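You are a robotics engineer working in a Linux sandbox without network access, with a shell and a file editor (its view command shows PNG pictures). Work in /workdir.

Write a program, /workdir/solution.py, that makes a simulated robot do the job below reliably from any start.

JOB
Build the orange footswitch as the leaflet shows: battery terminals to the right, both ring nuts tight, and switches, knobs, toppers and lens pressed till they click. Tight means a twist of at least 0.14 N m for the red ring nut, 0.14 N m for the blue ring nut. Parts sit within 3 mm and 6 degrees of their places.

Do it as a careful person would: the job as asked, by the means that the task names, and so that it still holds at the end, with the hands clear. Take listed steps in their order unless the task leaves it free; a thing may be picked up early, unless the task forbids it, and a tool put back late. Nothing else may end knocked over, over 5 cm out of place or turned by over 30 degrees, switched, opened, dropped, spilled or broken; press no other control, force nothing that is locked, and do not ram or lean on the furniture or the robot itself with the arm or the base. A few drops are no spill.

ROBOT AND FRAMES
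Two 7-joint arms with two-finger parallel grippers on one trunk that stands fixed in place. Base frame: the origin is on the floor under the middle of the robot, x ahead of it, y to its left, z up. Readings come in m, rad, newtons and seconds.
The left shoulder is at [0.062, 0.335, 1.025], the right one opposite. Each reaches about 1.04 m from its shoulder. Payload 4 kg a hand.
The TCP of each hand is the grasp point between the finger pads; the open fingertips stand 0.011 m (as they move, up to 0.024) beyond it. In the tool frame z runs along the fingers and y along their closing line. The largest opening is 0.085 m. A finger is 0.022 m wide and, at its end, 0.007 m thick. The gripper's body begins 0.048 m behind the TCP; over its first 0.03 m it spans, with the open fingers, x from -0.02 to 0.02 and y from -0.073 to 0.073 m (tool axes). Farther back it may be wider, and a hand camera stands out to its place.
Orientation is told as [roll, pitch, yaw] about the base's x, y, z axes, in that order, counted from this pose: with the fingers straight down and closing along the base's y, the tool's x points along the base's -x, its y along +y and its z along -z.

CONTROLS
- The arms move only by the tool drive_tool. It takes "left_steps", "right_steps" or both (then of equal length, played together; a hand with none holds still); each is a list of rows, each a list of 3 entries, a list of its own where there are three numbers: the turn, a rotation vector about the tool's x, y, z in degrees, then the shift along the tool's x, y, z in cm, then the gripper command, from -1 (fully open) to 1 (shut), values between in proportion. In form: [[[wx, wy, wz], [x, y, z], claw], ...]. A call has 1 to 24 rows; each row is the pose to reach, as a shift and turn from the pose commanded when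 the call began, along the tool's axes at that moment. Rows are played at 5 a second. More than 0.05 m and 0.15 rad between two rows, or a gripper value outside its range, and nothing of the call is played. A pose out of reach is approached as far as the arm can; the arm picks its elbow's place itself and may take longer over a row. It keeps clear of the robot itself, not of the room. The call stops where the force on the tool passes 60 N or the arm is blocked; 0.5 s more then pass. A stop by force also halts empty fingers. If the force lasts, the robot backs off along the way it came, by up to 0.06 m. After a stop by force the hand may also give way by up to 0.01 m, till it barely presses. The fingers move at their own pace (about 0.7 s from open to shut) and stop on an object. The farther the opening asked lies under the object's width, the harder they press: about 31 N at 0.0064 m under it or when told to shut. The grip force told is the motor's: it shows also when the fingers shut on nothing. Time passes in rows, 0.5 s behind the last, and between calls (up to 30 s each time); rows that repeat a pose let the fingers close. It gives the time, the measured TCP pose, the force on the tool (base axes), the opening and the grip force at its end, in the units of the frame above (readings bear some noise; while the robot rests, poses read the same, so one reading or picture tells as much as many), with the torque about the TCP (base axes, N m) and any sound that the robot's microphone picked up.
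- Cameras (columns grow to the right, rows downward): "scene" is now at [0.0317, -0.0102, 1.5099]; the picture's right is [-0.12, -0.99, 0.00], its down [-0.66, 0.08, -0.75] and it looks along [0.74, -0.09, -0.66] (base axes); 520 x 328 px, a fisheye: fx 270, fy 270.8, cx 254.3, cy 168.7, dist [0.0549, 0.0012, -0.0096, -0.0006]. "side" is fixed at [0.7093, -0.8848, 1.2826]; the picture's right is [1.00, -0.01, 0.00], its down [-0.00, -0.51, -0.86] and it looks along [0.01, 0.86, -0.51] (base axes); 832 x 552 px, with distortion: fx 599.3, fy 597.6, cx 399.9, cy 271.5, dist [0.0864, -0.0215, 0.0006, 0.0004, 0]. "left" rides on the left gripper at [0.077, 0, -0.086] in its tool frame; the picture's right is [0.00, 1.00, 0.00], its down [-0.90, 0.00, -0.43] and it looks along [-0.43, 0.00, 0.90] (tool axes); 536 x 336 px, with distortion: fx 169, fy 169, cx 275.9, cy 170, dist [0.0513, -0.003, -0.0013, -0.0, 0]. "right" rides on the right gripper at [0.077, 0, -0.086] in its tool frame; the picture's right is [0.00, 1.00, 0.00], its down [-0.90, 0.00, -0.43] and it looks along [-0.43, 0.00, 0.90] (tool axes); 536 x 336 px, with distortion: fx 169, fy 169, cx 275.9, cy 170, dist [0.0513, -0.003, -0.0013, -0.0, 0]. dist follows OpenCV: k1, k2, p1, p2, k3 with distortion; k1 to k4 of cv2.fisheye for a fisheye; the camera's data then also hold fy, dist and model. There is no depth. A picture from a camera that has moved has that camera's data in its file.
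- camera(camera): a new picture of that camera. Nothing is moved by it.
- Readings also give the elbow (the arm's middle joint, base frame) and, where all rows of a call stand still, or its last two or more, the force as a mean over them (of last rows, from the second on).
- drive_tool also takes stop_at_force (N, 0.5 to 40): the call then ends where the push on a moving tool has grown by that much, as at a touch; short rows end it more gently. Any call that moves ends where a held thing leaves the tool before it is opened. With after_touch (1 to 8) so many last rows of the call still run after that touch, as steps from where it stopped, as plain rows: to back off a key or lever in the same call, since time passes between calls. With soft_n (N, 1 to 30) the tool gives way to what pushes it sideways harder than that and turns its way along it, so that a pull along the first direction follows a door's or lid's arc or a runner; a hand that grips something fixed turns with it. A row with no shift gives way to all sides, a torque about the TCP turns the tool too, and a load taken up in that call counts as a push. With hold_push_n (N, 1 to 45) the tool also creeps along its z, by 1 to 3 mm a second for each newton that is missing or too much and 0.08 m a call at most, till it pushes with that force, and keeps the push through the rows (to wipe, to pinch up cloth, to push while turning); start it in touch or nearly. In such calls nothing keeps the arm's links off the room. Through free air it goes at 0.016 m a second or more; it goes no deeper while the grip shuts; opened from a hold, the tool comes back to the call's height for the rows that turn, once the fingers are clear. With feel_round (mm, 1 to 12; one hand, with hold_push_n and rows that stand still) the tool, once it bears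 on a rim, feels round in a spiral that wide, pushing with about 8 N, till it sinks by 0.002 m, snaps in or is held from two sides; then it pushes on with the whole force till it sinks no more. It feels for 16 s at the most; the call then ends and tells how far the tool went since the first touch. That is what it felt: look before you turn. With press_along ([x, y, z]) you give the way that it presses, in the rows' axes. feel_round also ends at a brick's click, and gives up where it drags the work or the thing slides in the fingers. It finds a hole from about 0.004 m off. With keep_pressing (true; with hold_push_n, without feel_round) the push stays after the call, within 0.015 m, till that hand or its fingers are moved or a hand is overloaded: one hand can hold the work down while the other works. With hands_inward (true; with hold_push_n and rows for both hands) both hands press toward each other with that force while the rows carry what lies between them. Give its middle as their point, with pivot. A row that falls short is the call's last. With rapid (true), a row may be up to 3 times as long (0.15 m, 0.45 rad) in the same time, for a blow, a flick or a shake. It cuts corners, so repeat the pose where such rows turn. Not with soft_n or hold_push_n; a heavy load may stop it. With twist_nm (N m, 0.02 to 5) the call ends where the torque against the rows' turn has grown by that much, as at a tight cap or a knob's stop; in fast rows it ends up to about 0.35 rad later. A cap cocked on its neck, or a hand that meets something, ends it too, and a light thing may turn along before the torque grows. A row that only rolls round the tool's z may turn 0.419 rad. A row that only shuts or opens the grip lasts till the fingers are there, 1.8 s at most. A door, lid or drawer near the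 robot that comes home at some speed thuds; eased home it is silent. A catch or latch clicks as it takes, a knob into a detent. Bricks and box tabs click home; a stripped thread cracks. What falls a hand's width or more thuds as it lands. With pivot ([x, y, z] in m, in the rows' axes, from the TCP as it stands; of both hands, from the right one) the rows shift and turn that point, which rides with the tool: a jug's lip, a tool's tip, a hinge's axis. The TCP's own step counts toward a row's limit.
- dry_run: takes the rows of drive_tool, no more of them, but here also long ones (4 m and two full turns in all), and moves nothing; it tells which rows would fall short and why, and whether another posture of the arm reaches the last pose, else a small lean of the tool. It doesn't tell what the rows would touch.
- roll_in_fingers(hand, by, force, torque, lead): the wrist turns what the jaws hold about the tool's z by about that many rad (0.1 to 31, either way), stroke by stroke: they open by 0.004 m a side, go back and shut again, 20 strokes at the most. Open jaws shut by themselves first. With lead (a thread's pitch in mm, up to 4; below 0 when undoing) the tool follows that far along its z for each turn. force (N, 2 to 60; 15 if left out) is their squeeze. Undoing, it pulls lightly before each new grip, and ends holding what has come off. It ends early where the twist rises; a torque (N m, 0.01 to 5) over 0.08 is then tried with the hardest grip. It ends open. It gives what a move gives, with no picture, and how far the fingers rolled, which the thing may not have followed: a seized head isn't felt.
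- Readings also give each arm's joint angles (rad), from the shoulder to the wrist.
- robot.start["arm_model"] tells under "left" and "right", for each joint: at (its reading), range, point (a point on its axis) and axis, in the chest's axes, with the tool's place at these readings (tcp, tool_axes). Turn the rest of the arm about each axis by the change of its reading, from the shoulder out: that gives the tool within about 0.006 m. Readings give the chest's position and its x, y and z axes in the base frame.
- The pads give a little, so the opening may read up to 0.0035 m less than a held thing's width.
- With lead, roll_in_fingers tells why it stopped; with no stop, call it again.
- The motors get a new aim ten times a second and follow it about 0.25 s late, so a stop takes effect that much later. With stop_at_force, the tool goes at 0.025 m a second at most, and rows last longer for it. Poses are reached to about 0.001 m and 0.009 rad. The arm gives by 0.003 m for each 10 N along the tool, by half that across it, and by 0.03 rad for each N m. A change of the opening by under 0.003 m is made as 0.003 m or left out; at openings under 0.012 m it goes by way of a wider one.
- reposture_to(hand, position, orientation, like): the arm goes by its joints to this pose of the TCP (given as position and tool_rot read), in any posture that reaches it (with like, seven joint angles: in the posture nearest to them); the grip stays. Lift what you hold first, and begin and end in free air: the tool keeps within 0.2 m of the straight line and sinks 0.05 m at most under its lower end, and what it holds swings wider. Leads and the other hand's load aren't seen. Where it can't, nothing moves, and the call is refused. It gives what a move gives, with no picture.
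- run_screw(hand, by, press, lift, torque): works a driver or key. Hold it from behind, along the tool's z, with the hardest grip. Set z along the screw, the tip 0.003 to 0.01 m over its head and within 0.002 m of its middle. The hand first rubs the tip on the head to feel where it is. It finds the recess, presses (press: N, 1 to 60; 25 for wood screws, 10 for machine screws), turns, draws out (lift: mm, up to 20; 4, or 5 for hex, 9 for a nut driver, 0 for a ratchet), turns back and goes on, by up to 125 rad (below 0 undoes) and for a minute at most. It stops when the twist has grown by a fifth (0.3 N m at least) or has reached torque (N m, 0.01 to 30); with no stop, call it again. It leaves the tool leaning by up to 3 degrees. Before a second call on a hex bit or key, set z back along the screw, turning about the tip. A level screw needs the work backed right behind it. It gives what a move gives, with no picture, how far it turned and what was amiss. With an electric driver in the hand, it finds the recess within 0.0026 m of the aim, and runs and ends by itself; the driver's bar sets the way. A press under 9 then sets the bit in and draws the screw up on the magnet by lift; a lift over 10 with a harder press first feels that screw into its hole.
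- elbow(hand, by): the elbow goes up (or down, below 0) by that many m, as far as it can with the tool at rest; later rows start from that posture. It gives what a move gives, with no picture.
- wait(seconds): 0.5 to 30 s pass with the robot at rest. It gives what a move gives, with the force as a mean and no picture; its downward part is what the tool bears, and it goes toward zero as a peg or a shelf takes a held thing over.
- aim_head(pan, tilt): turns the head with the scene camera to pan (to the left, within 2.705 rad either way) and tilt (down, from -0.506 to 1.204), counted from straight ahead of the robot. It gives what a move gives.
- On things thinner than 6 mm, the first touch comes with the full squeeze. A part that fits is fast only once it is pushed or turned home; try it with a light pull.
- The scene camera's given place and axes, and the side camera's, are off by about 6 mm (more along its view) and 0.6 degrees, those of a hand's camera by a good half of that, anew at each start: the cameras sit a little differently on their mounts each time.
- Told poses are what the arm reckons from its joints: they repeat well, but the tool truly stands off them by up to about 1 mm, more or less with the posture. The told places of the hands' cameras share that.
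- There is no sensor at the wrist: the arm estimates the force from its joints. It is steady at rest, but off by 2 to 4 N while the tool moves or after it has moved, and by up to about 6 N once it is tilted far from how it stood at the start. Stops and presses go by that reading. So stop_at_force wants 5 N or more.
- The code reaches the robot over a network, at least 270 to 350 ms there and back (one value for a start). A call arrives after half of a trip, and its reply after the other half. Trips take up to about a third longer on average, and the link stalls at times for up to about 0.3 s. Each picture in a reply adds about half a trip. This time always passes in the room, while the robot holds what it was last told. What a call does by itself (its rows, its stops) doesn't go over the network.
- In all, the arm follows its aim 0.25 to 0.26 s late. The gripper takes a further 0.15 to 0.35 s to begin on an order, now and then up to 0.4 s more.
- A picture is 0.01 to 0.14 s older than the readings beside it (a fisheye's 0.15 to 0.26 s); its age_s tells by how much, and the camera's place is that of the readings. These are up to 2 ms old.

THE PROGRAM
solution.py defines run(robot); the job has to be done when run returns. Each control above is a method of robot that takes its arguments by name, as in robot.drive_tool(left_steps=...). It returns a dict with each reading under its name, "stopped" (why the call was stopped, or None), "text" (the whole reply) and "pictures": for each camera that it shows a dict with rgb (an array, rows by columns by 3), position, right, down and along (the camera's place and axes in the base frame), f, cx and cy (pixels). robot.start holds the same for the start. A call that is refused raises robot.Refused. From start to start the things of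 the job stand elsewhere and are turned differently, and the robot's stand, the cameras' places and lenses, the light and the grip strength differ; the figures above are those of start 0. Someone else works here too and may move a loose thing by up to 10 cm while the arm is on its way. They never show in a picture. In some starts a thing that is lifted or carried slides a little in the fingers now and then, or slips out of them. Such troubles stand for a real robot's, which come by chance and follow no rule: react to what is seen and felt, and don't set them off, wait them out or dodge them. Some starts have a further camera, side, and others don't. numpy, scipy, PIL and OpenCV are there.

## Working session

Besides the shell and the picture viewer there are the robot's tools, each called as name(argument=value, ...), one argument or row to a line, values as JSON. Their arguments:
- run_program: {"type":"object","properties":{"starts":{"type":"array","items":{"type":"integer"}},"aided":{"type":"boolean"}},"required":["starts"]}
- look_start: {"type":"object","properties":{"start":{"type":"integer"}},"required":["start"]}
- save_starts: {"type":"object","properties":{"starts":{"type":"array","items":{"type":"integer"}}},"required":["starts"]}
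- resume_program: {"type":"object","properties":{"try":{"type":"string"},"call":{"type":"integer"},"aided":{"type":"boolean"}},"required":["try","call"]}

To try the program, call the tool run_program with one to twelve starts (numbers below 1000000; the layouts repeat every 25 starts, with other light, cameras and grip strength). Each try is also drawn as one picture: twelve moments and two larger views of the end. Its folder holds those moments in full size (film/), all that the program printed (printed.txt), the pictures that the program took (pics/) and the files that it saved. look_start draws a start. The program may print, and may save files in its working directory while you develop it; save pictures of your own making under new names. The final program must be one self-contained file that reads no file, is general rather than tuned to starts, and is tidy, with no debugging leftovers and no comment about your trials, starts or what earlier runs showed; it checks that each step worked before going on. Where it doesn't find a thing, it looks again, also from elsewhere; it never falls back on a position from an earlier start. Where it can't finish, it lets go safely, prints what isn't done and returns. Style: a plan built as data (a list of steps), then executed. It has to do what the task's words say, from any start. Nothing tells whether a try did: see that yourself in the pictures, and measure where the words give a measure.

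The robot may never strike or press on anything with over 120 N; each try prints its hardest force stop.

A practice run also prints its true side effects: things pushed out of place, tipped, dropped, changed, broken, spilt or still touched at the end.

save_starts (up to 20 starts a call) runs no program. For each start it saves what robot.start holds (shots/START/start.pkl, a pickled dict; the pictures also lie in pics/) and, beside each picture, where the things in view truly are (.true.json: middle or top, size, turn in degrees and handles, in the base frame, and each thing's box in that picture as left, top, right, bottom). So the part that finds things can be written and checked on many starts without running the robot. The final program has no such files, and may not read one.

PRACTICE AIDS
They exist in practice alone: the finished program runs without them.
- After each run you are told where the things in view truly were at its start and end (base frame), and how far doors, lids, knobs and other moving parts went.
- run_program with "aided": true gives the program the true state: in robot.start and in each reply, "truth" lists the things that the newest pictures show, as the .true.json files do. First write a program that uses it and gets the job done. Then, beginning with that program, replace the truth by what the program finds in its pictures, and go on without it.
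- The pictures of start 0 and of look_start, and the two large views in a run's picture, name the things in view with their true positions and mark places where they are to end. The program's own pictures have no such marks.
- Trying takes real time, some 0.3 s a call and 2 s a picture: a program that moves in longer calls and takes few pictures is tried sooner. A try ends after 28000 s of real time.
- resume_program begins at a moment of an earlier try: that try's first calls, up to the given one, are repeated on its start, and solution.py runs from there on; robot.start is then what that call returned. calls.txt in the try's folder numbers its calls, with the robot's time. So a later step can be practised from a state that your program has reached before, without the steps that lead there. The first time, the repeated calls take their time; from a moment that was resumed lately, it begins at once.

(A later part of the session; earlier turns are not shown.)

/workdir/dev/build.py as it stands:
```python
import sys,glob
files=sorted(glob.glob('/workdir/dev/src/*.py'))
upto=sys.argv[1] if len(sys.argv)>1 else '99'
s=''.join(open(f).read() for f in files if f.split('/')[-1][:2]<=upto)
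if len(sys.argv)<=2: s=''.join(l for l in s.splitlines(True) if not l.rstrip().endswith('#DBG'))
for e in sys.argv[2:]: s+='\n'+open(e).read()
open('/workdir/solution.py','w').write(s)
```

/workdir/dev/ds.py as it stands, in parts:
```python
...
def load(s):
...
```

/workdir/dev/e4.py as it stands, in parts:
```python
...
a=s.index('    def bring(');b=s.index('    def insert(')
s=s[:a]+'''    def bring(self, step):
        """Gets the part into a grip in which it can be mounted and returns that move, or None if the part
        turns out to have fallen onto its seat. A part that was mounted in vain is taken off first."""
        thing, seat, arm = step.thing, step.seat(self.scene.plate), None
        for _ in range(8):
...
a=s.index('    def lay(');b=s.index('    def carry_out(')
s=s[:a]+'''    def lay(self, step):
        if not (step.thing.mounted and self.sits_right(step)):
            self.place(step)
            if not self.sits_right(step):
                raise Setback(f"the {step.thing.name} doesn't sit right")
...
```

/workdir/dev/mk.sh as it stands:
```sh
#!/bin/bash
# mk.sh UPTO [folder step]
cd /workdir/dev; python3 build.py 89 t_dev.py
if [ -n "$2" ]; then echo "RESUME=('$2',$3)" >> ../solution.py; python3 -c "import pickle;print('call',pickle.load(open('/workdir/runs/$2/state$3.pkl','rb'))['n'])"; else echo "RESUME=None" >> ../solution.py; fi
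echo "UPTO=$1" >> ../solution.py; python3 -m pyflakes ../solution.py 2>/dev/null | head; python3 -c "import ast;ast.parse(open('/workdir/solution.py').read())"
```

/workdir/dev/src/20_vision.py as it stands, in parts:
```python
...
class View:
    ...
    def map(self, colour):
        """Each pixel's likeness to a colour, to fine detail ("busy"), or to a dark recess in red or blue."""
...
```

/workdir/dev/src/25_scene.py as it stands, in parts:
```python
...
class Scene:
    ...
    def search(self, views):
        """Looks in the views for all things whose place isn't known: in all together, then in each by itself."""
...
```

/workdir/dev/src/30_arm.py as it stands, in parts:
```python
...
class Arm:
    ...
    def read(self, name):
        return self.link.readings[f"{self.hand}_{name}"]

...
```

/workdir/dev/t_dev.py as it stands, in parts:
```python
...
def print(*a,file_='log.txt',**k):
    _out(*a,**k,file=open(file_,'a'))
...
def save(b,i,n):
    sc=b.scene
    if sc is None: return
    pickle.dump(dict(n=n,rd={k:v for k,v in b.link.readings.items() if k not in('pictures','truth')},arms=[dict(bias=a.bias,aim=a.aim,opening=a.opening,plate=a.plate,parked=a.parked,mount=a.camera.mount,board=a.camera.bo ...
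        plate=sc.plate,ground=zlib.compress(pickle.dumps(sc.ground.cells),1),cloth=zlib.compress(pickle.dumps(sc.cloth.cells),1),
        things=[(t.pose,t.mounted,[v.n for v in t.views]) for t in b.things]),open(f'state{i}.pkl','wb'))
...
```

```bash
cd /workdir; ls shots | wc -l; python3 - <<'E'
import pickle,glob,numpy as np
from PIL import Image
R=[]
for f in glob.glob('/workdir/shots/*/start.pkl'):
    d=pickle.load(open(f,'rb'))
    for h in('left','right'):
        im=d['pictures'][h]['rgb'];R.append(((im.min(-1)>=250).mean().round(2),(im.max(-1)>=254).mean().round(2),int(np.median(im)),f.split('/')[-2],h))
R.sort(reverse=True);print(len(R),[tuple(map(str,r)) for r in R[:8]]);print(sorted(r[2] for r in R)[:8])
ims=[pickle.load(open(f'/workdir/shots/{r[3]}/start.pkl','rb'))['pictures'][r[4]]['rgb'] for r in R[:4]]
Image.fromarray(np.vstack([np.hstack(ims[:2]),np.hstack(ims[2:])])).save('/workdir/dev/a.png')
E
ls -d runs/*start22* runs/*start*022
```

```text
105
210 [('0.81', '0.9', '255', '22', 'right'), ('0.02', '0.1', '157', '1', 'right'), ('0.01', '0.09', '151', '6030', 'left'), ('0.01', '0.07', '168', '1022', 'right'), ('0.01', '0.07', '154', '3022', 'left'), ('0.01', '0.05', '140', '22', 'left'), ('0.01', '0.03', '160', '2', 'right'), ('0.01', '0.01', '139', '6006', 'left')]
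[87, 87, 87, 89, 91, 92, 93, 94]
runs/008_start22ls: cannot access 'runs/*start*022': No such file or directory
```

View /workdir/dev/a.png

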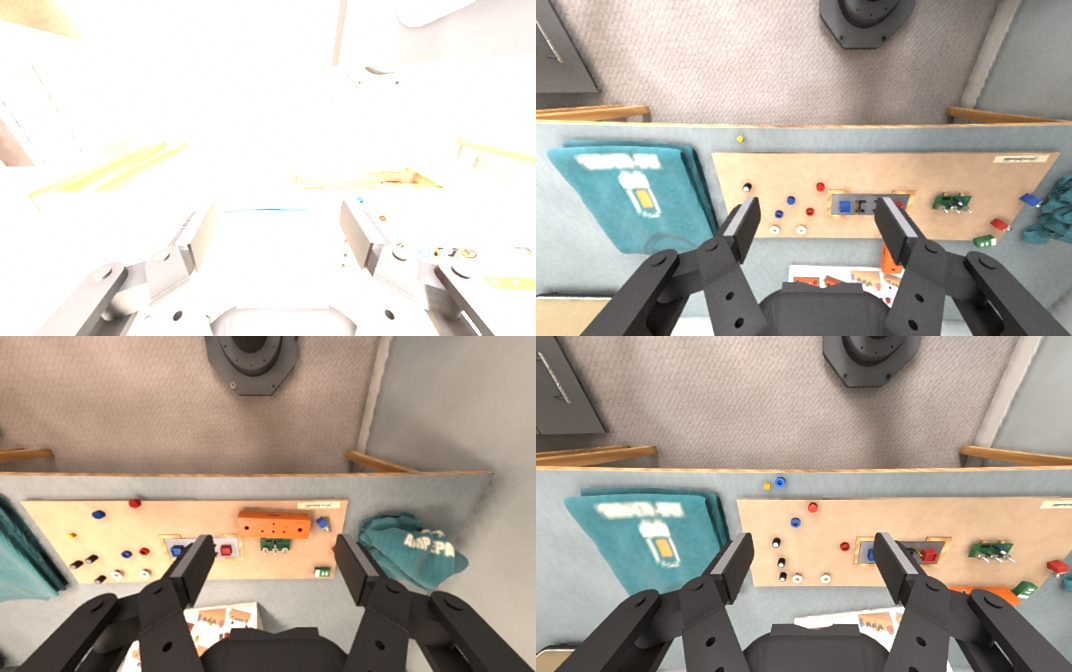

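```bash
cd /workdir; python3 - <<'E'
import glob,numpy as np
from PIL import Image
print([(f.split('/')[-1][:-4],int(np.median(np.array(Image.open(f))))) for f in sorted(glob.glob('runs/008_start22/pics/*right.png'))])
E
cd dev; cat sum.sh; cat > el.py <<'E'
import sys,glob,re,ast,numpy as np
for d in sorted(glob.glob(f'/workdir/runs/{sys.argv[1]}_*')):
    m=re.search(r'calib left \S+ \[([^\]]*)\]',open(d+'/log.txt').read())
    if not m: continue
    py=float(m.group(1).split()[1]);E=[]
    for l in open(d+'/replies.txt'):
        if '|t' in l and 'left' in l.split('|t')[0]:
            q=re.findall(r'\[[^\]]*\]',l.split('|t')[1]);E.append(ast.literal_eval(q[4]))
    E=np.array(E);sh=np.linalg.norm(np.maximum((E-[.22,.51+py,1.33])*[1,-1,-1],0),axis=1)
    print(d[-9:],'wall',round(.74+py-E[:,1].max(),3),'shelf',sh.min().round(3),end=' | ')
E
./mk.sh 15
```

```text
[('000_right', 255), ('014_right', 255), ('016_right', 255), ('019_right', 255), ('021_right', 255), ('023_right', 255), ('026_right', 255), ('028_right', 255), ('030_right', 255), ('033_right', 255)]
#!/bin/bash
# sum.sh RUNPREFIX : the unusual events of each try
for d in /workdir/runs/$1*; do echo "## $(basename $d) $(grep '===== end' $d/log.txt | cut -c10-)"; grep -a "=====\|^hover\|^mounted\|^examine\|^rim\|Setb\|wrong\|^seek\|^thumb\|^  call\|^in hand\|Error\|^nut" $d/log.txt | awk '/=====/{st=$2} /^hover/&&$2<0.5{printf "%s:h%s ",st,$2} /^examine/{v=($4+0>0&&$4+0<1.3&&$3+0>=2)?$4:($5+0<1.3&&$4+0>=2?$5:$6); if(v<0.62)printf "%s:e%s ",st,v} /^mounted/&&$3<0.6{printf "%s:M%s/%s ",st,$2,$3} /^rim/{printf "%s:rim ",st} /^thumb.*(True|False)/{printf "%s:thumb%s ",st,$3} /^seek/{printf "%s:seek ",st} /Setb|wrong|Error/{printf "\n   %s:%s ",st,substr($0,1,140)} /^  call/&&!/snap|torque asked|it sank/{printf "\n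   %s:%s ",st,substr($0,1,140)} END{print ""}'; done
```

run_program(
  starts=[22,8012,8013,8014,8015,8016,8017,8019,8020,8021,8022,8024],
  aided=true,
)

```text
start 22: the program ran to its end; ended at 421 s after 265 calls; force stops 0; side effects: none; picture: runs/028_start22/film.png
truly, at the start (base frame, m): green battery middle [0.815, 0.301, 0.765], turned -11.0 degrees; nylon washer middle [0.786, -0.24, 0.766], turned -90.0 degrees; nylon washer middle [0.786, -0.32, 0.766], turned -90.0 degrees; circuit card middle [0.681, 0.16, 0.781], turned -90.0 degrees; orange cover middle [0.847, 0.173, 0.772], turned 92.0 degrees; red stomp switch middle [0.739, 0.338, 0.767], turned 31.0 degrees; red ring nut middle [0.677, -0.193, 0.761], turned 31.0 degrees; red switch topper middle [0.563, -0.276, 0.763], turned -171.0 degrees; blue stomp switch middle [0.6, 0.36, 0.761], turned 161.0 degrees; blue ring nut middle [0.604, -0.318, 0.761], turned 127.0 degrees; blue switch topper middle [0.505, -0.348, 0.751], turned -3.0 degrees; fluted knob middle [0.778, -0.36, 0.766], turned 33.0 degrees; fluted knob middle [0.726, -0.36, 0.766], turned -80.0 degrees; fluted knob middle [0.66, -0.368, 0.766], turned 43.0 degrees; yellow lens middle [0.516, -0.377, 0.752], turned -170.0 degrees; footswitch plate middle [0.696, -0.05, 0.772], turned -90.0 degrees
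truly, at the end (base frame, m): green battery middle [0.815, 0.301, 0.765], turned -11.0 degrees; nylon washer middle [0.786, -0.24, 0.766], turned -90.0 degrees; nylon washer middle [0.786, -0.32, 0.766], turned -90.0 degrees; circuit card middle [0.681, 0.16, 0.781], turned -90.0 degrees; orange cover middle [0.847, 0.173, 0.772], turned 92.0 degrees; red stomp switch middle [0.739, 0.338, 0.767], turned 31.0 degrees; red ring nut middle [0.677, -0.193, 0.761], turned 31.0 degrees; red switch topper middle [0.563, -0.276, 0.763], turned -171.0 degrees; blue stomp switch middle [0.6, 0.36, 0.761], turned 161.0 degrees; blue ring nut middle [0.604, -0.318, 0.761], turned 127.0 degrees; blue switch topper middle [0.505, -0.348, 0.751], turned -3.0 degrees; fluted knob middle [0.778, -0.36, 0.766], turned 33.0 degrees; fluted knob middle [0.726, -0.36, 0.766], turned -80.0 degrees; fluted knob middle [0.66, -0.368, 0.766], turned 43.0 degrees; yellow lens middle [0.516, -0.377, 0.752], turned -170.0 degrees; folded teal t-shirt middle [0.707, -0.633, 0.774], turned -89.0 degrees
FAILED at 0 battery
Setback the right camera doesn't show the plate clearly
Setback with the battery: the right camera doesn't show the plate clearly
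Setback with the battery: the right camera doesn't show the plate clearly
Setback with the battery: the right camera doesn't show the plate clearly
Setback with the battery: the right camera doesn't show the plate clearly
Setback with the battery: the right camera doesn't show the plate clearly

start 8012: the program ran to its end; ended at 1471 s after 543 calls; force stops 0; side effects: none; picture: runs/028_start8012/film.png
truly, at the start (base frame, m): green battery middle [0.772, 0.347, 0.765], turned 143.0 degrees; nylon washer middle [0.786, -0.24, 0.766], turned -90.0 degrees; nylon washer middle [0.786, -0.32, 0.766], turned -90.0 degrees; circuit card middle [0.681, 0.16, 0.781], turned -90.0 degrees; orange cover middle [0.863, 0.109, 0.77], turned 85.0 degrees; red stomp switch middle [0.679, 0.319, 0.767], turned 34.0 degrees; red ring nut middle [0.66, -0.235, 0.761], turned -27.0 degrees; red switch topper middle [0.603, -0.164, 0.763], turned -148.0 degrees; blue stomp switch middle [0.644, 0.357, 0.761], turned 88.0 degrees; blue ring nut middle [0.667, -0.292, 0.761], turned -97.0 degrees; blue switch topper middle [0.595, -0.305, 0.763], turned -152.0 degrees; fluted knob middle [0.776, -0.39, 0.766], turned 176.0 degrees; fluted knob middle [0.741, -0.41, 0.766], turned -90.0 degrees; fluted knob middle [0.708, -0.394, 0.766], turned -171.0 degrees; yellow lens middle [0.622, -0.364, 0.763], turned -70.0 degrees; footswitch plate middle [0.696, -0.05, 0.772], turned -90.0 degrees
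truly, at the end (base frame, m): green battery middle [0.697, -0.05, 0.769], turned -90.0 degrees; nylon washer middle [0.697, -0.118, 0.801], turned -69.0 degrees; nylon washer middle [0.696, 0.018, 0.801], turned -8.0 degrees; circuit card middle [0.697, -0.051, 0.797], turned -91.0 degrees; orange cover middle [0.696, -0.05, 0.78], turned -90.0 degrees; red stomp switch middle [0.696, 0.018, 0.798], turned 90.0 degrees; red ring nut middle [0.696, 0.018, 0.807], turned -6.0 degrees; red switch topper middle [0.696, 0.018, 0.821], turned -135.0 degrees; blue stomp switch middle [0.697, -0.118, 0.798], turned -180.0 degrees; blue ring nut middle [0.697, -0.118, 0.807], turned -78.0 degrees; blue switch topper middle [0.697, -0.118, 0.821], turned -149.0 degrees; fluted knob middle [0.704, -0.079, 0.81], turned -124.0 degrees; fluted knob middle [0.705, -0.023, 0.81], turned -29.0 degrees; fluted knob middle [0.705, -0.051, 0.81], turned 144.0 degrees; yellow lens middle [0.682, -0.051, 0.807], turned -59.0 degrees; teal t-shirt middle [0.684, 0.491, 0.788], its own corners (two of the hem, then the upper outer ends) [[0.692, 0.398, 0.748], [0.665, 0.502, 0.747], [0.813, 0.411, 0.757], [0.624, 0.422, 0.746]], the middle of its top edge [0.716, 0.602, 0.75], 12% lying open
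done

start 8013: the program ran to its end; ended at 1436 s after 534 calls; force stops 0; side effects: none; picture: runs/028_start8013/film.png
truly, at the start (base frame, m): green battery middle [0.772, 0.333, 0.765], turned 162.0 degrees; nylon washer middle [0.786, -0.24, 0.766], turned -90.0 degrees; nylon washer middle [0.786, -0.32, 0.766], turned -90.0 degrees; circuit card middle [0.681, 0.16, 0.781], turned -90.0 degrees; orange cover middle [0.842, -0.004, 0.775], turned 125.0 degrees; red stomp switch middle [0.721, 0.31, 0.782], turned -90.0 degrees; red ring nut middle [0.69, -0.246, 0.761], turned -174.0 degrees; red switch topper middle [0.673, -0.198, 0.763], turned 26.0 degrees; blue stomp switch middle [0.665, 0.34, 0.767], turned 146.0 degrees; blue ring nut middle [0.693, -0.331, 0.761], turned 29.0 degrees; blue switch topper middle [0.575, -0.309, 0.763], turned 73.0 degrees; fluted knob middle [0.792, -0.364, 0.766], turned 92.0 degrees; fluted knob middle [0.734, -0.393, 0.766], turned 152.0 degrees; fluted knob middle [0.64, -0.414, 0.766], turned -10.0 degrees; yellow lens middle [0.611, -0.377, 0.763], turned 59.0 degrees; folded teal t-shirt middle [0.707, -0.633, 0.774], turned -89.0 degrees
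truly, at the end (base frame, m): green battery middle [0.697, -0.049, 0.769], turned -90.0 degrees; nylon washer middle [0.697, -0.118, 0.801], turned -69.0 degrees; nylon washer middle [0.697, 0.018, 0.801], turned -73.0 degrees; circuit card middle [0.697, -0.049, 0.797], turned -90.0 degrees; orange cover middle [0.697, -0.05, 0.78], turned -90.0 degrees; red stomp switch middle [0.697, 0.019, 0.798], turned -90.0 degrees; red ring nut middle [0.697, 0.019, 0.807], turned -158.0 degrees; red switch topper middle [0.697, 0.019, 0.821], turned 35.0 degrees; blue stomp switch middle [0.697, -0.117, 0.798], turned -90.0 degrees; blue ring nut middle [0.697, -0.117, 0.807], turned 44.0 degrees; blue switch topper middle [0.697, -0.117, 0.821], turned 87.0 degrees; fluted knob middle [0.705, -0.049, 0.81], turned -151.0 degrees; fluted knob middle [0.705, -0.077, 0.81], turned -131.0 degrees; fluted knob middle [0.705, -0.021, 0.81], turned -19.0 degrees; yellow lens middle [0.682, -0.049, 0.807], turned 86.0 degrees; teal t-shirt middle [0.684, 0.491, 0.789], its own corners (two of the hem, then the upper outer ends) [[0.692, 0.398, 0.748], [0.665, 0.502, 0.747], [0.813, 0.411, 0.757], [0.624, 0.422, 0.746]], the middle of its top edge [0.716, 0.602, 0.75], 12% lying open
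done

start 8014: the program ran to its end; ended at 1776 s after 685 calls; force stops 0; side effects: none; picture: runs/028_start8014/film.png
truly, at the start (base frame, m): green battery middle [0.786, 0.255, 0.765], turned -90.0 degrees; nylon washer middle [0.786, -0.29, 0.766], turned -90.0 degrees; nylon washer middle [0.786, -0.37, 0.766], turned -90.0 degrees; circuit card middle [0.681, 0.11, 0.781], turned -90.0 degrees; orange cover middle [0.839, -0.008, 0.774], turned -85.0 degrees; red stomp switch middle [0.747, 0.318, 0.76], turned 90.0 degrees; red ring nut middle [0.698, -0.251, 0.761], turned -7.0 degrees; red switch topper middle [0.626, -0.334, 0.763], turned -170.0 degrees; blue stomp switch middle [0.616, 0.272, 0.767], turned -134.0 degrees; blue ring nut middle [0.733, -0.366, 0.761], turned 110.0 degrees; blue switch topper middle [0.605, -0.39, 0.763], turned 49.0 degrees; fluted knob middle [0.84, -0.509, 0.754], turned -88.0 degrees; fluted knob middle [0.703, -0.419, 0.766], turned 41.0 degrees; fluted knob middle [0.682, -0.475, 0.766], turned 87.0 degrees; yellow lens middle [0.661, -0.422, 0.763], turned 98.0 degrees; footswitch plate middle [0.696, -0.1, 0.772], turned -90.0 degrees
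truly, at the end (base frame, m): green battery middle [0.696, -0.1, 0.769], turned -90.0 degrees; nylon washer middle [0.696, -0.168, 0.801], turned -69.0 degrees; nylon washer middle [0.696, -0.033, 0.801], turned 3.0 degrees; circuit card middle [0.697, -0.1, 0.797], turned -90.0 degrees; orange cover middle [0.696, -0.1, 0.78], turned -90.0 degrees; red stomp switch middle [0.696, -0.032, 0.798], turned -90.0 degrees; red ring nut middle [0.696, -0.032, 0.807], turned 9.0 degrees; red switch topper middle [0.696, -0.032, 0.821], turned -154.0 degrees; blue stomp switch middle [0.696, -0.168, 0.798], turned 0.0 degrees; blue ring nut middle [0.696, -0.168, 0.807], turned 127.0 degrees; blue switch topper middle [0.696, -0.168, 0.821], turned 73.0 degrees; fluted knob middle [0.705, -0.128, 0.81], turned -93.0 degrees; fluted knob middle [0.705, -0.072, 0.81], turned 45.0 degrees; fluted knob middle [0.705, -0.1, 0.81], turned 102.0 degrees; yellow lens middle [0.682, -0.1, 0.807], turned 155.0 degrees; teal t-shirt middle [0.684, 0.441, 0.789], its own corners (two of the hem, then the upper outer ends) [[0.692, 0.348, 0.748], [0.665, 0.452, 0.747], [0.813, 0.361, 0.757], [0.624, 0.372, 0.746]], the middle of its top edge [0.716, 0.552, 0.75], 12% lying open
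done

start 8015: the program ran to its end; ended at 1478 s after 565 calls; force stops 0; side effects: none; picture: runs/028_start8015/film.png
truly, at the start (base frame, m): green battery middle [0.758, 0.283, 0.765], turned -162.0 degrees; nylon washer middle [0.786, -0.29, 0.766], turned -90.0 degrees; nylon washer middle [0.786, -0.37, 0.766], turned -90.0 degrees; circuit card middle [0.681, 0.11, 0.781], turned -90.0 degrees; orange cover middle [0.84, 0.0, 0.774], turned 100.0 degrees; red stomp switch middle [0.668, 0.317, 0.755], turned 157.0 degrees; red ring nut middle [0.718, -0.275, 0.761], turned 55.0 degrees; red switch topper middle [0.64, -0.243, 0.763], turned -32.0 degrees; blue stomp switch middle [0.611, 0.23, 0.767], turned -42.0 degrees; blue ring nut middle [0.735, -0.338, 0.761], turned -176.0 degrees; blue switch topper middle [0.604, -0.35, 0.763], turned -92.0 degrees; fluted knob middle [0.803, -0.448, 0.766], turned 69.0 degrees; fluted knob middle [0.749, -0.429, 0.766], turned -157.0 degrees; fluted knob middle [0.697, -0.426, 0.766], turned -125.0 degrees; yellow lens middle [0.652, -0.487, 0.763], turned 26.0 degrees; footswitch plate middle [0.696, -0.1, 0.772], turned -90.0 degrees
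truly, at the end (base frame, m): green battery middle [0.697, -0.1, 0.769], turned -90.0 degrees; nylon washer middle [0.697, -0.169, 0.801], turned -5.0 degrees; nylon washer middle [0.697, -0.033, 0.801], turned -63.0 degrees; circuit card middle [0.697, -0.101, 0.797], turned -90.0 degrees; orange cover middle [0.697, -0.101, 0.78], turned -90.0 degrees; red stomp switch middle [0.697, -0.033, 0.798], turned 90.0 degrees; red ring nut middle [0.697, -0.033, 0.807], turned 73.0 degrees; red switch topper middle [0.697, -0.033, 0.821], turned -23.0 degrees; blue stomp switch middle [0.697, -0.169, 0.798], turned 0.0 degrees; blue ring nut middle [0.697, -0.169, 0.807], turned -175.0 degrees; blue switch topper middle [0.697, -0.169, 0.821], turned -74.0 degrees; fluted knob middle [0.705, -0.101, 0.81], turned 159.0 degrees; fluted knob middle [0.705, -0.073, 0.81], turned -139.0 degrees; fluted knob middle [0.705, -0.129, 0.81], turned -71.0 degrees; yellow lens middle [0.682, -0.101, 0.807], turned -58.0 degrees; teal t-shirt middle [0.683, 0.441, 0.788], its own corners (two of the hem, then the upper outer ends) [[0.694, 0.347, 0.748], [0.664, 0.452, 0.747], [0.813, 0.361, 0.757], [0.624, 0.372, 0.746]], the middle of its top edge [0.716, 0.552, 0.75], 12% lying open
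done

start 8016: the program ran to its end; ended at 1513 s after 580 calls; force stops 0; side effects: none; picture: runs/028_start8016/film.png
truly, at the start (base frame, m): green battery middle [0.786, 0.305, 0.765], turned -90.0 degrees; nylon washer middle [0.786, -0.24, 0.766], turned -90.0 degrees; nylon washer middle [0.786, -0.32, 0.766], turned -90.0 degrees; circuit card middle [0.681, 0.16, 0.781], turned -90.0 degrees; orange cover middle [0.856, 0.192, 0.774], turned -35.0 degrees; red stomp switch middle [0.737, 0.343, 0.767], turned 106.0 degrees; red ring nut middle [0.73, -0.289, 0.761], turned 70.0 degrees; red switch topper middle [0.597, -0.202, 0.763], turned -160.0 degrees; blue stomp switch middle [0.572, 0.364, 0.759], turned 160.0 degrees; blue ring nut middle [0.677, -0.356, 0.761], turned 29.0 degrees; blue switch topper middle [0.553, -0.355, 0.763], turned 157.0 degrees; fluted knob middle [0.796, -0.41, 0.766], turned -90.0 degrees; fluted knob middle [0.745, -0.4, 0.766], turned -83.0 degrees; fluted knob middle [0.686, -0.41, 0.766], turned -90.0 degrees; yellow lens middle [0.623, -0.384, 0.763], turned -176.0 degrees; footswitch plate middle [0.696, -0.05, 0.772], turned -90.0 degrees
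truly, at the end (base frame, m): green battery middle [0.697, -0.049, 0.769], turned -90.0 degrees; nylon washer middle [0.696, -0.118, 0.801], turned -83.0 degrees; nylon washer middle [0.697, 0.018, 0.801], turned -15.0 degrees; circuit card middle [0.697, -0.05, 0.797], turned -90.0 degrees; orange cover middle [0.697, -0.05, 0.78], turned -90.0 degrees; red stomp switch middle [0.697, 0.018, 0.798], turned 90.0 degrees; red ring nut middle [0.697, 0.018, 0.807], turned 101.0 degrees; red switch topper middle [0.697, 0.018, 0.821], turned -147.0 degrees; blue stomp switch middle [0.697, -0.118, 0.798], turned -90.0 degrees; blue ring nut middle [0.697, -0.118, 0.807], turned 52.0 degrees; blue switch topper middle [0.697, -0.118, 0.821], turned -13.0 degrees; fluted knob middle [0.705, -0.078, 0.81], turned -102.0 degrees; fluted knob middle [0.705, -0.05, 0.81], turned -46.0 degrees; fluted knob middle [0.705, -0.022, 0.81], turned -95.0 degrees; yellow lens middle [0.682, -0.05, 0.807], turned -159.0 degrees; teal t-shirt middle [0.684, 0.491, 0.788], its own corners (two of the hem, then the upper outer ends) [[0.692, 0.398, 0.748], [0.665, 0.502, 0.747], [0.813, 0.411, 0.757], [0.624, 0.422, 0.746]], the middle of its top edge [0.716, 0.602, 0.75], 12% lying open
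done

start 8017: the program ran to its end; ended at 1387 s after 518 calls; force stops 0; side effects: none; picture: runs/028_start8017/film.png
truly, at the start (base frame, m): green battery middle [0.786, 0.305, 0.765], turned -90.0 degrees; nylon washer middle [0.786, -0.24, 0.766], turned -90.0 degrees; nylon washer middle [0.786, -0.32, 0.766], turned -90.0 degrees; circuit card middle [0.681, 0.16, 0.781], turned -90.0 degrees; orange cover middle [0.871, 0.17, 0.772], turned 135.0 degrees; red stomp switch middle [0.721, 0.31, 0.782], turned -90.0 degrees; red ring nut middle [0.744, -0.197, 0.761], turned 143.0 degrees; red switch topper middle [0.591, -0.256, 0.763], turned 162.0 degrees; blue stomp switch middle [0.681, 0.344, 0.767], turned 126.0 degrees; blue ring nut middle [0.673, -0.363, 0.761], turned 136.0 degrees; blue switch topper middle [0.587, -0.308, 0.763], turned 156.0 degrees; fluted knob middle [0.796, -0.41, 0.766], turned -90.0 degrees; fluted knob middle [0.741, -0.41, 0.766], turned -90.0 degrees; fluted knob middle [0.686, -0.41, 0.766], turned -90.0 degrees; yellow lens middle [0.56, -0.386, 0.763], turned 133.0 degrees; footswitch plate middle [0.696, -0.05, 0.772], turned -90.0 degrees
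truly, at the end (base frame, m): green battery middle [0.696, -0.049, 0.769], turned -90.0 degrees; nylon washer middle [0.696, -0.118, 0.801], turned -68.0 degrees; nylon washer middle [0.696, 0.017, 0.801], turned -50.0 degrees; circuit card middle [0.697, -0.05, 0.797], turned -90.0 degrees; orange cover middle [0.696, -0.05, 0.78], turned -90.0 degrees; red stomp switch middle [0.696, 0.018, 0.798], turned -90.0 degrees; red ring nut middle [0.696, 0.018, 0.807], turned 163.0 degrees; red switch topper middle [0.696, 0.018, 0.821], turned 176.0 degrees; blue stomp switch middle [0.696, -0.118, 0.798], turned 0.0 degrees; blue ring nut middle [0.696, -0.118, 0.807], turned 164.0 degrees; blue switch topper middle [0.696, -0.118, 0.821], turned -175.0 degrees; fluted knob middle [0.705, -0.05, 0.81], turned 61.0 degrees; fluted knob middle [0.705, -0.022, 0.81], turned -98.0 degrees; fluted knob middle [0.705, -0.078, 0.81], turned -56.0 degrees; yellow lens middle [0.682, -0.05, 0.807], turned 180.0 degrees; teal t-shirt middle [0.684, 0.491, 0.789], its own corners (two of the hem, then the upper outer ends) [[0.692, 0.398, 0.748], [0.665, 0.502, 0.747], [0.813, 0.411, 0.757], [0.624, 0.422, 0.746]], the middle of its top edge [0.716, 0.602, 0.75], 12% lying open
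done

start 8019: the program ran to its end; ended at 1444 s after 571 calls; force stops 0; side effects: none; picture: runs/028_start8019/film.png
truly, at the start (base frame, m): green battery middle [0.769, 0.346, 0.765], turned 114.0 degrees; nylon washer middle [0.786, -0.24, 0.766], turned -90.0 degrees; nylon washer middle [0.786, -0.32, 0.766], turned -90.0 degrees; circuit card middle [0.681, 0.16, 0.781], turned -90.0 degrees; orange cover middle [0.86, 0.147, 0.764], turned -90.0 degrees; red stomp switch middle [0.64, 0.348, 0.767], turned 107.0 degrees; red ring nut middle [0.7, -0.235, 0.761], turned -173.0 degrees; red switch topper middle [0.612, -0.259, 0.763], turned -165.0 degrees; blue stomp switch middle [0.583, 0.331, 0.767], turned -22.0 degrees; blue ring nut middle [0.716, -0.296, 0.761], turned 122.0 degrees; blue switch topper middle [0.549, -0.291, 0.763], turned -62.0 degrees; fluted knob middle [0.796, -0.372, 0.766], turned 8.0 degrees; fluted knob middle [0.725, -0.359, 0.766], turned -138.0 degrees; fluted knob middle [0.686, -0.41, 0.766], turned -90.0 degrees; yellow lens middle [0.587, -0.355, 0.763], turned -40.0 degrees; footswitch plate middle [0.696, -0.05, 0.772], turned -90.0 degrees
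truly, at the end (base frame, m): green battery middle [0.697, -0.05, 0.769], turned -90.0 degrees; nylon washer middle [0.697, 0.017, 0.801], turned -67.0 degrees; nylon washer middle [0.696, -0.12, 0.801], turned -153.0 degrees; circuit card middle [0.697, -0.051, 0.797], turned -90.0 degrees; orange cover middle [0.696, -0.052, 0.78], turned -90.0 degrees; red stomp switch middle [0.697, 0.017, 0.798], turned 90.0 degrees; red ring nut middle [0.697, 0.017, 0.807], turned -155.0 degrees; red switch topper middle [0.697, 0.017, 0.821], turned -140.0 degrees; blue stomp switch middle [0.696, -0.119, 0.798], turned 0.0 degrees; blue ring nut middle [0.696, -0.119, 0.807], turned 130.0 degrees; blue switch topper middle [0.696, -0.119, 0.821], turned -54.0 degrees; fluted knob middle [0.705, -0.079, 0.81], turned -42.0 degrees; fluted knob middle [0.705, -0.051, 0.81], turned 151.0 degrees; fluted knob middle [0.705, -0.023, 0.81], turned -73.0 degrees; yellow lens middle [0.682, -0.051, 0.807], turned 56.0 degrees; teal t-shirt middle [0.684, 0.491, 0.789], its own corners (two of the hem, then the upper outer ends) [[0.692, 0.398, 0.748], [0.665, 0.502, 0.747], [0.813, 0.411, 0.757], [0.624, 0.422, 0.746]], the middle of its top edge [0.716, 0.602, 0.75], 12% lying open
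done

start 8020: the program ran to its end; ended at 1764 s after 723 calls; force stops 0; side effects: none; picture: runs/028_start8020/film.png
truly, at the start (base frame, m): green battery middle [0.845, 0.303, 0.758], turned 89.0 degrees; nylon washer middle [0.786, -0.24, 0.766], turned -90.0 degrees; nylon washer middle [0.786, -0.32, 0.766], turned -90.0 degrees; circuit card middle [0.681, 0.16, 0.781], turned -90.0 degrees; orange cover middle [0.837, 0.012, 0.775], turned 116.0 degrees; red stomp switch middle [0.793, 0.361, 0.759], turned 147.0 degrees; red ring nut middle [0.721, -0.24, 0.761], turned -90.0 degrees; red switch topper middle [0.507, -0.246, 0.751], turned -28.0 degrees; blue stomp switch middle [0.641, 0.348, 0.767], turned 108.0 degrees; blue ring nut middle [0.73, -0.291, 0.761], turned -139.0 degrees; blue switch topper middle [0.691, -0.373, 0.763], turned 92.0 degrees; fluted knob middle [0.79, -0.396, 0.766], turned 148.0 degrees; fluted knob middle [0.707, -0.421, 0.766], turned 72.0 degrees; fluted knob middle [0.62, -0.389, 0.766], turned -54.0 degrees; yellow lens middle [0.531, -0.34, 0.751], turned -102.0 degrees; folded teal t-shirt middle [0.707, -0.633, 0.774], turned -89.0 degrees
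truly, at the end (base frame, m): green battery middle [0.698, -0.05, 0.769], turned -90.0 degrees; nylon washer middle [0.697, 0.017, 0.801], turned -70.0 degrees; nylon washer middle [0.697, -0.119, 0.801], turned -6.0 degrees; circuit card middle [0.697, -0.051, 0.797], turned -91.0 degrees; orange cover middle [0.697, -0.051, 0.78], turned -90.0 degrees; red stomp switch middle [0.697, 0.018, 0.798], turned -180.0 degrees; red ring nut middle [0.697, 0.018, 0.807], turned -80.0 degrees; red switch topper middle [0.697, 0.018, 0.821], turned 32.0 degrees; blue stomp switch middle [0.697, -0.118, 0.798], turned 0.0 degrees; blue ring nut middle [0.697, -0.118, 0.807], turned -128.0 degrees; blue switch topper middle [0.697, -0.118, 0.821], turned 105.0 degrees; fluted knob middle [0.705, -0.023, 0.81], turned -175.0 degrees; fluted knob middle [0.705, -0.079, 0.81], turned 110.0 degrees; fluted knob middle [0.705, -0.051, 0.81], turned -84.0 degrees; yellow lens middle [0.682, -0.05, 0.807], turned 178.0 degrees; teal t-shirt middle [0.684, 0.491, 0.789], its own corners (two of the hem, then the upper outer ends) [[0.692, 0.398, 0.748], [0.665, 0.502, 0.747], [0.813, 0.411, 0.757], [0.624, 0.422, 0.746]], the middle of its top edge [0.716, 0.602, 0.75], 12% lying open
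done

start 8021: the program ran to its end; ended at 1718 s after 679 calls; force stops 0; side effects: none; picture: runs/028_start8021/film.png
truly, at the start (base frame, m): green battery middle [0.815, 0.34, 0.765], turned 25.0 degrees; nylon washer middle [0.786, -0.24, 0.766], turned -90.0 degrees; nylon washer middle [0.786, -0.32, 0.766], turned -90.0 degrees; circuit card middle [0.681, 0.16, 0.781], turned -90.0 degrees; orange cover middle [0.6, 0.075, 0.776], turned -93.0 degrees; red stomp switch middle [0.71, 0.373, 0.755], turned 80.0 degrees; red ring nut middle [0.723, -0.186, 0.761], turned -35.0 degrees; red switch topper middle [0.624, -0.246, 0.763], turned -42.0 degrees; blue stomp switch middle [0.583, 0.32, 0.767], turned 7.0 degrees; blue ring nut middle [0.718, -0.279, 0.761], turned -29.0 degrees; blue switch topper middle [0.548, -0.271, 0.763], turned -104.0 degrees; fluted knob middle [0.773, -0.414, 0.766], turned -165.0 degrees; fluted knob middle [0.674, -0.407, 0.766], turned 52.0 degrees; fluted knob middle [0.591, -0.419, 0.766], turned -170.0 degrees; yellow lens middle [0.568, -0.368, 0.763], turned 153.0 degrees; footswitch plate middle [0.696, -0.05, 0.772], turned -90.0 degrees
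truly, at the end (base frame, m): green battery middle [0.698, -0.05, 0.769], turned -90.0 degrees; nylon washer middle [0.697, 0.017, 0.801], turned -65.0 degrees; nylon washer middle [0.697, -0.119, 0.801], turned -116.0 degrees; circuit card middle [0.697, -0.05, 0.797], turned -90.0 degrees; orange cover middle [0.697, -0.051, 0.78], turned -90.0 degrees; red stomp switch middle [0.697, 0.018, 0.798], turned -90.0 degrees; red ring nut middle [0.697, 0.018, 0.807], turned -34.0 degrees; red switch topper middle [0.697, 0.018, 0.821], turned -15.0 degrees; blue stomp switch middle [0.697, -0.118, 0.798], turned -180.0 degrees; blue ring nut middle [0.697, -0.118, 0.807], turned -3.0 degrees; blue switch topper middle [0.697, -0.118, 0.821], turned 46.0 degrees; fluted knob middle [0.705, -0.022, 0.81], turned -166.0 degrees; fluted knob middle [0.705, -0.078, 0.81], turned 125.0 degrees; fluted knob middle [0.705, -0.05, 0.81], turned 177.0 degrees; yellow lens middle [0.682, -0.05, 0.807], turned -99.0 degrees; teal t-shirt middle [0.683, 0.492, 0.788], its own corners (two of the hem, then the upper outer ends) [[0.692, 0.398, 0.748], [0.665, 0.502, 0.747], [0.813, 0.411, 0.757], [0.624, 0.422, 0.746]], the middle of its top edge [0.716, 0.602, 0.75], 12% lying open
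done
Setback with the blue switch: something is in the way of putting the blue switch down
Setback with the blue switch: the left arm was stopped: out of reach, approached as far asSetback with the blue switch: the left arm was stopped: out of reach, approached as far asSetback with the blue switch: the left arm was stopped: out of reach, approached as far as

start 8022: the program ran to its end; ended at 1812 s after 724 calls; force stops 0; side effects: none; picture: runs/028_start8022/film.png
truly, at the start (base frame, m): green battery middle [0.815, 0.301, 0.765], turned -11.0 degrees; nylon washer middle [0.786, -0.24, 0.766], turned -90.0 degrees; nylon washer middle [0.786, -0.32, 0.766], turned -90.0 degrees; circuit card middle [0.681, 0.16, 0.781], turned -90.0 degrees; orange cover middle [0.847, 0.173, 0.772], turned 92.0 degrees; red stomp switch middle [0.739, 0.338, 0.767], turned 31.0 degrees; red ring nut middle [0.677, -0.193, 0.761], turned 31.0 degrees; red switch topper middle [0.563, -0.276, 0.763], turned -171.0 degrees; blue stomp switch middle [0.6, 0.36, 0.761], turned 161.0 degrees; blue ring nut middle [0.604, -0.318, 0.761], turned 127.0 degrees; blue switch topper middle [0.505, -0.348, 0.751], turned -3.0 degrees; fluted knob middle [0.778, -0.36, 0.766], turned 33.0 degrees; fluted knob middle [0.726, -0.36, 0.766], turned -80.0 degrees; fluted knob middle [0.66, -0.368, 0.766], turned 43.0 degrees; yellow lens middle [0.516, -0.377, 0.752], turned -170.0 degrees; footswitch plate middle [0.696, -0.05, 0.772], turned -90.0 degrees
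truly, at the end (base frame, m): green battery middle [0.697, -0.049, 0.769], turned -90.0 degrees; nylon washer middle [0.696, 0.018, 0.801], turned -75.0 degrees; nylon washer middle [0.696, -0.118, 0.801], turned -68.0 degrees; circuit card middle [0.697, -0.049, 0.797], turned -90.0 degrees; orange cover middle [0.697, -0.049, 0.78], turned -90.0 degrees; red stomp switch middle [0.697, 0.018, 0.798], turned -180.0 degrees; red ring nut middle [0.697, 0.018, 0.807], turned 25.0 degrees; red switch topper middle [0.697, 0.018, 0.821], turned -164.0 degrees; blue stomp switch middle [0.697, -0.118, 0.798], turned 180.0 degrees; blue ring nut middle [0.697, -0.118, 0.807], turned 143.0 degrees; blue switch topper middle [0.697, -0.118, 0.821], turned -161.0 degrees; fluted knob middle [0.705, -0.077, 0.81], turned 97.0 degrees; fluted knob middle [0.705, -0.049, 0.81], turned 161.0 degrees; fluted knob middle [0.705, -0.021, 0.81], turned 32.0 degrees; yellow lens middle [0.682, -0.049, 0.807], turned 70.0 degrees; teal t-shirt middle [0.684, 0.491, 0.789], its own corners (two of the hem, then the upper outer ends) [[0.692, 0.398, 0.748], [0.665, 0.502, 0.747], [0.813, 0.411, 0.757], [0.624, 0.422, 0.746]], the middle of its top edge [0.716, 0.602, 0.75], 12% lying open
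done

start 8024: the program ran to its end; ended at 1458 s after 551 calls; force stops 0; side effects: none; picture: runs/028_start8024/film.png
truly, at the start (base frame, m): green battery middle [0.742, 0.363, 0.761], turned 37.0 degrees; nylon washer middle [0.786, -0.24, 0.766], turned -90.0 degrees; nylon washer middle [0.786, -0.32, 0.766], turned -90.0 degrees; circuit card middle [0.681, 0.16, 0.781], turned -90.0 degrees; orange cover middle [0.881, 0.006, 0.764], turned 105.0 degrees; red stomp switch middle [0.671, 0.334, 0.767], turned -128.0 degrees; red ring nut middle [0.7, -0.231, 0.761], turned 51.0 degrees; red switch topper middle [0.566, -0.258, 0.763], turned -180.0 degrees; blue stomp switch middle [0.56, 0.287, 0.767], turned -145.0 degrees; blue ring nut middle [0.721, -0.32, 0.761], turned -90.0 degrees; blue switch topper middle [0.625, -0.345, 0.763], turned -12.0 degrees; fluted knob middle [0.808, -0.373, 0.766], turned 158.0 degrees; fluted knob middle [0.722, -0.366, 0.766], turned 115.0 degrees; fluted knob middle [0.686, -0.41, 0.766], turned -90.0 degrees; yellow lens middle [0.608, -0.383, 0.763], turned -91.0 degrees; footswitch plate middle [0.696, -0.05, 0.772], turned -90.0 degrees
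truly, at the end (base frame, m): green battery middle [0.696, -0.05, 0.769], turned -90.0 degrees; nylon washer middle [0.696, -0.118, 0.801], turned -69.0 degrees; nylon washer middle [0.696, 0.018, 0.801], turned -112.0 degrees; circuit card middle [0.697, -0.05, 0.797], turned -90.0 degrees; orange cover middle [0.696, -0.051, 0.78], turned -90.0 degrees; red stomp switch middle [0.697, 0.018, 0.798], turned 90.0 degrees; red ring nut middle [0.697, 0.018, 0.807], turned 69.0 degrees; red switch topper middle [0.697, 0.018, 0.821], turned -165.0 degrees; blue stomp switch middle [0.696, -0.118, 0.798], turned 0.0 degrees; blue ring nut middle [0.696, -0.118, 0.807], turned -58.0 degrees; blue switch topper middle [0.696, -0.118, 0.821], turned 4.0 degrees; fluted knob middle [0.705, -0.022, 0.81], turned 161.0 degrees; fluted knob middle [0.705, -0.05, 0.81], turned 30.0 degrees; fluted knob middle [0.705, -0.078, 0.81], turned -68.0 degrees; yellow lens middle [0.682, -0.05, 0.807], turned -32.0 degrees; teal t-shirt middle [0.684, 0.491, 0.789], its own corners (two of the hem, then the upper outer ends) [[0.692, 0.398, 0.748], [0.665, 0.502, 0.747], [0.813, 0.411, 0.757], [0.624, 0.422, 0.746]], the middle of its top edge [0.716, 0.602, 0.75], 12% lying open
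done
```

```bash
cd /workdir/dev; ./sum.sh 028 | grep -v "right camera" | cut -c1-220; python3 el.py 028; echo; awk '/===== 2 /{f=1} /===== 3 /{f=0} f' ../runs/028_start8021/log.txt | grep -v "survey\|  call" | cut -c1-170 | head -40
```

```text
## 028_start22  call 265 clock 420.4 real 687 cpu 4 MB 137

## 028_start8012  call 543 clock 1471.0 real 2767 cpu 38 MB 347
2:h0.29 4:rim 12:thumbTrue 13:rim 13:thumbTrue 
## 028_start8013  call 534 clock 1436.1 real 2499 cpu 36 MB 351
2:h0.08 12:thumbTrue 13:thumbTrue 
## 028_start8014  call 685 clock 1775.4 real 3267 cpu 55 MB 348
1:thumbTrue 2:h0.28 2:rim 6:rim 
   11:wrong width 25.7 
   11:wrong width 24.2 14:thumbTrue 
## 028_start8015  call 565 clock 1477.6 real 2712 cpu 39 MB 348
1:rim 12:thumbTrue 
## 028_start8016  call 580 clock 1512.5 real 2952 cpu 42 MB 342
0:h0.46 0:M0.53/0.55 3:M0.55/0.55 10:h-0.08 10:e 13:thumbTrue 
## 028_start8017  call 518 clock 1386.3 real 2420 cpu 35 MB 343
2:rim 10:h-0.08 10:e 
## 028_start8019  call 571 clock 1443.7 real 2500 cpu 38 MB 348

## 028_start8020  call 723 clock 1763.8 real 3242 cpu 55 MB 355
0:h-0.07 0:e 9:thumbTrue 12:thumbTrue 13:rim 13:thumbTrue 
## 028_start8021  call 679 clock 1717.9 real 3166 cpu 54 MB 346
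1:h-0.08 2:h0.09 
   2:Setback with the blue switch: something is in the way of putting the blue switch down 
   2:  call 215 n: row 20 (row 20: joint 7 at its end (1 is at the shoulder); short by 0.0 m and 0.052 rad) [] 
   2:  call 220 n: row 1 (row 1: joint 7 at its end (1 is at the shoulder); short by 0.02 m and 0.0 rad) [] 
   2:Setback with the blue switch: the left arm was stopped: out of reach, approached as far as the arm can: row 1 (row 1: joint 7 at its end (1  
   2:  call 223 n: row 1 (row 1: joint 7 at its end (1 is at the shoulder); short by 0.028 m and 0.0 rad) [] 
   2:Setback with the blue switch: the left arm was stopped: out of reach, approached as far as the arm can: row 1 (row 1: joint 7 at its end (1  
   2:  call 226 n: row 1 (row 1: joint 7 at its end (1 is at the shoulder); short by 0.016 m and 0.0 rad) [] 
   2:Setback with the blue switch: the left arm was stopped: out of reach, approached as far as the arm can: row 1 (row 1: joint 7 at its end (1  9:thumbTrue 10:thumbTrue 12:thumbTrue 13:thumbTrue 
## 028_start8022  call 724 clock 1811.9 real 3038 cpu 58 MB 351
3:M0.5/0.51 4:h0.2 4:M0.54/0.55 
## 028_start8024  call 551 clock 1458.0 real 2676 cpu 40 MB 359
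9:e 
start8012 wall 0.152 shelf 0.18 | start8013 wall 0.178 shelf 0.119 | start8014 wall 0.101 shelf 0.135 | start8015 wall 0.129 shelf 0.149 | start8016 wall 0.198 shelf 0.146 | start8017 wall 0.198 shelf 0.114 | start8019 wall 0.106 shelf 0.15 | start8020 wall 0.12 shelf 0.187 | start8021 wall 0.261 shelf 0.141 | start8022 wall 0.217 shelf 0.118 | start8024 wall 0.118 shelf 0.123 | 
===== 2 blue switch call 165 clock 353.1 real 795 cpu 22
examine blue switch 2 0.93 (0.5710,0.3196,0.7680) up [1. 0. 0.] yaw -177
   TRUE blue stomp switch [2.8 0.3 1. ] tilt 90 90.0 yaw 7.0 -177.4 [0.757, 0.778]
plan cost 1.9 21.4 False
move left (0.584,0.320,0.786) 183/-30/0 False
hover 0.09 (0.5710,0.3196,0.7680) up [1. 0. 0.] yaw -177 [0. 0. 0.]
examine blue switch 2 0.96 (0.5712,0.3194,0.7680) up [1. 0. 0.] yaw -176
   TRUE blue stomp switch [2.9 0.4 1. ] tilt 90 90.0 yaw 7.0 -176.2 [0.757, 0.778]
plan cost 0.4 31.1 False
move left (0.571,0.319,0.784) 184/0/0 False
hover 0.98 (0.5712,0.3194,0.7680) up [1. 0. 0.] yaw -176 [0. 0. 0.]
grip 21.2 [-0.1  0.  -0. ] [0.  0.2 0. ]
stop (0.597,0.029,0.784) 90/0/0
in hand 0.98 0.95 [ 0.2 -0.  -0.9] [ 0.  -2.7 -0. ] 21.2 [1.35]
   truth blue stomp switch [-0.  -2.6  1.3] tilt 90 92.8 yaw -98.0 -86.8
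examine blue switch 2 0.82 (0.5973,0.0332,0.7680) up [1. 0. 0.] yaw -89
   TRUE blue stomp switch [ 0.1 30.9  1. ] tilt 90 90.0 yaw -90.0 -89.2 [0.757, 0.778]
plan cost 0.1 28.5 False
move left (0.597,0.033,0.784) 271/0/0 False
hover 0.94 (0.5974,0.0332,0.7680) up [1. 0. 0.] yaw -89 [0. 0. 0.]
grip 20.9 [ 0.  -0.  -0.2] [0.  0.5 0. ]
stop (0.597,0.029,0.785) 90/0/0
in hand 0.54 0.48 [-0.5 -0.  -1.8] [-0.  0.  0.] 20.9 [0.7]
   truth blue stomp switch [ -0.4 -31.7   2.8] tilt 90 90.0 yaw -85.0 -21.8
Setback with the blue switch: something is in the way of putting the blue switch down
Setback with the blue switch: the left arm was stopped: out of reach, approached as far as the arm can: row 1 (row 1: joint 7 at its end (1 is at the shoulder); short by 
Setback with the blue switch: the left arm was stopped: out of reach, approached as far as the arm can: row 1 (row 1: joint 7 at its end (1 is at the shoulder); short by 
Setback with the blue switch: the left arm was stopped: out of reach, approached as far as the arm can: row 1 (row 1: joint 7 at its end (1 is at the shoulder); short by 
examine blue switch 2 0.93 (0.6012,0.0256,0.7680) up [1. 0. 0.] yaw 115
   TRUE blue stomp switch [ 0.4 -1.8  1. ] tilt 90 90.0 yaw -62.0 115.1 [0.757, 0.778]
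plan cost 1.8 18.8 False
move right (0.607,0.014,0.786) 115/-30/0 False
hover 0.95 (0.5999,0.0263,0.7680) up [1. 0. 0.] yaw 118 [-1.3  0.8  0. ]
grip 21.2 [ 0.1 -0.  -0.1] [0.  0.1 0. ]
stop (0.598,-0.028,0.780) 270/60/0
in hand 0.79 0.79 [ 0.2 -0.   0.4] [ 0. -1. -0.] 21.2 [1.19]
   truth blue stomp switch [-0.8  0.6  3.1] tilt 1 0.9 yaw -89.0 -89.6
examine blue switch 2 0.63 (0.5975,-0.0107,0.7680) up [-0.  0.  1.] yaw 1
   TRUE blue stomp switch [-0.5  0.3  0.8] tilt 0 0.0 yaw -89.0 1.0 [0.757, 0.807]
examine blue switch 3 0.68 (0.5972,-0.0105,0.7680) up [-0.  0.  1.] yaw 1
```

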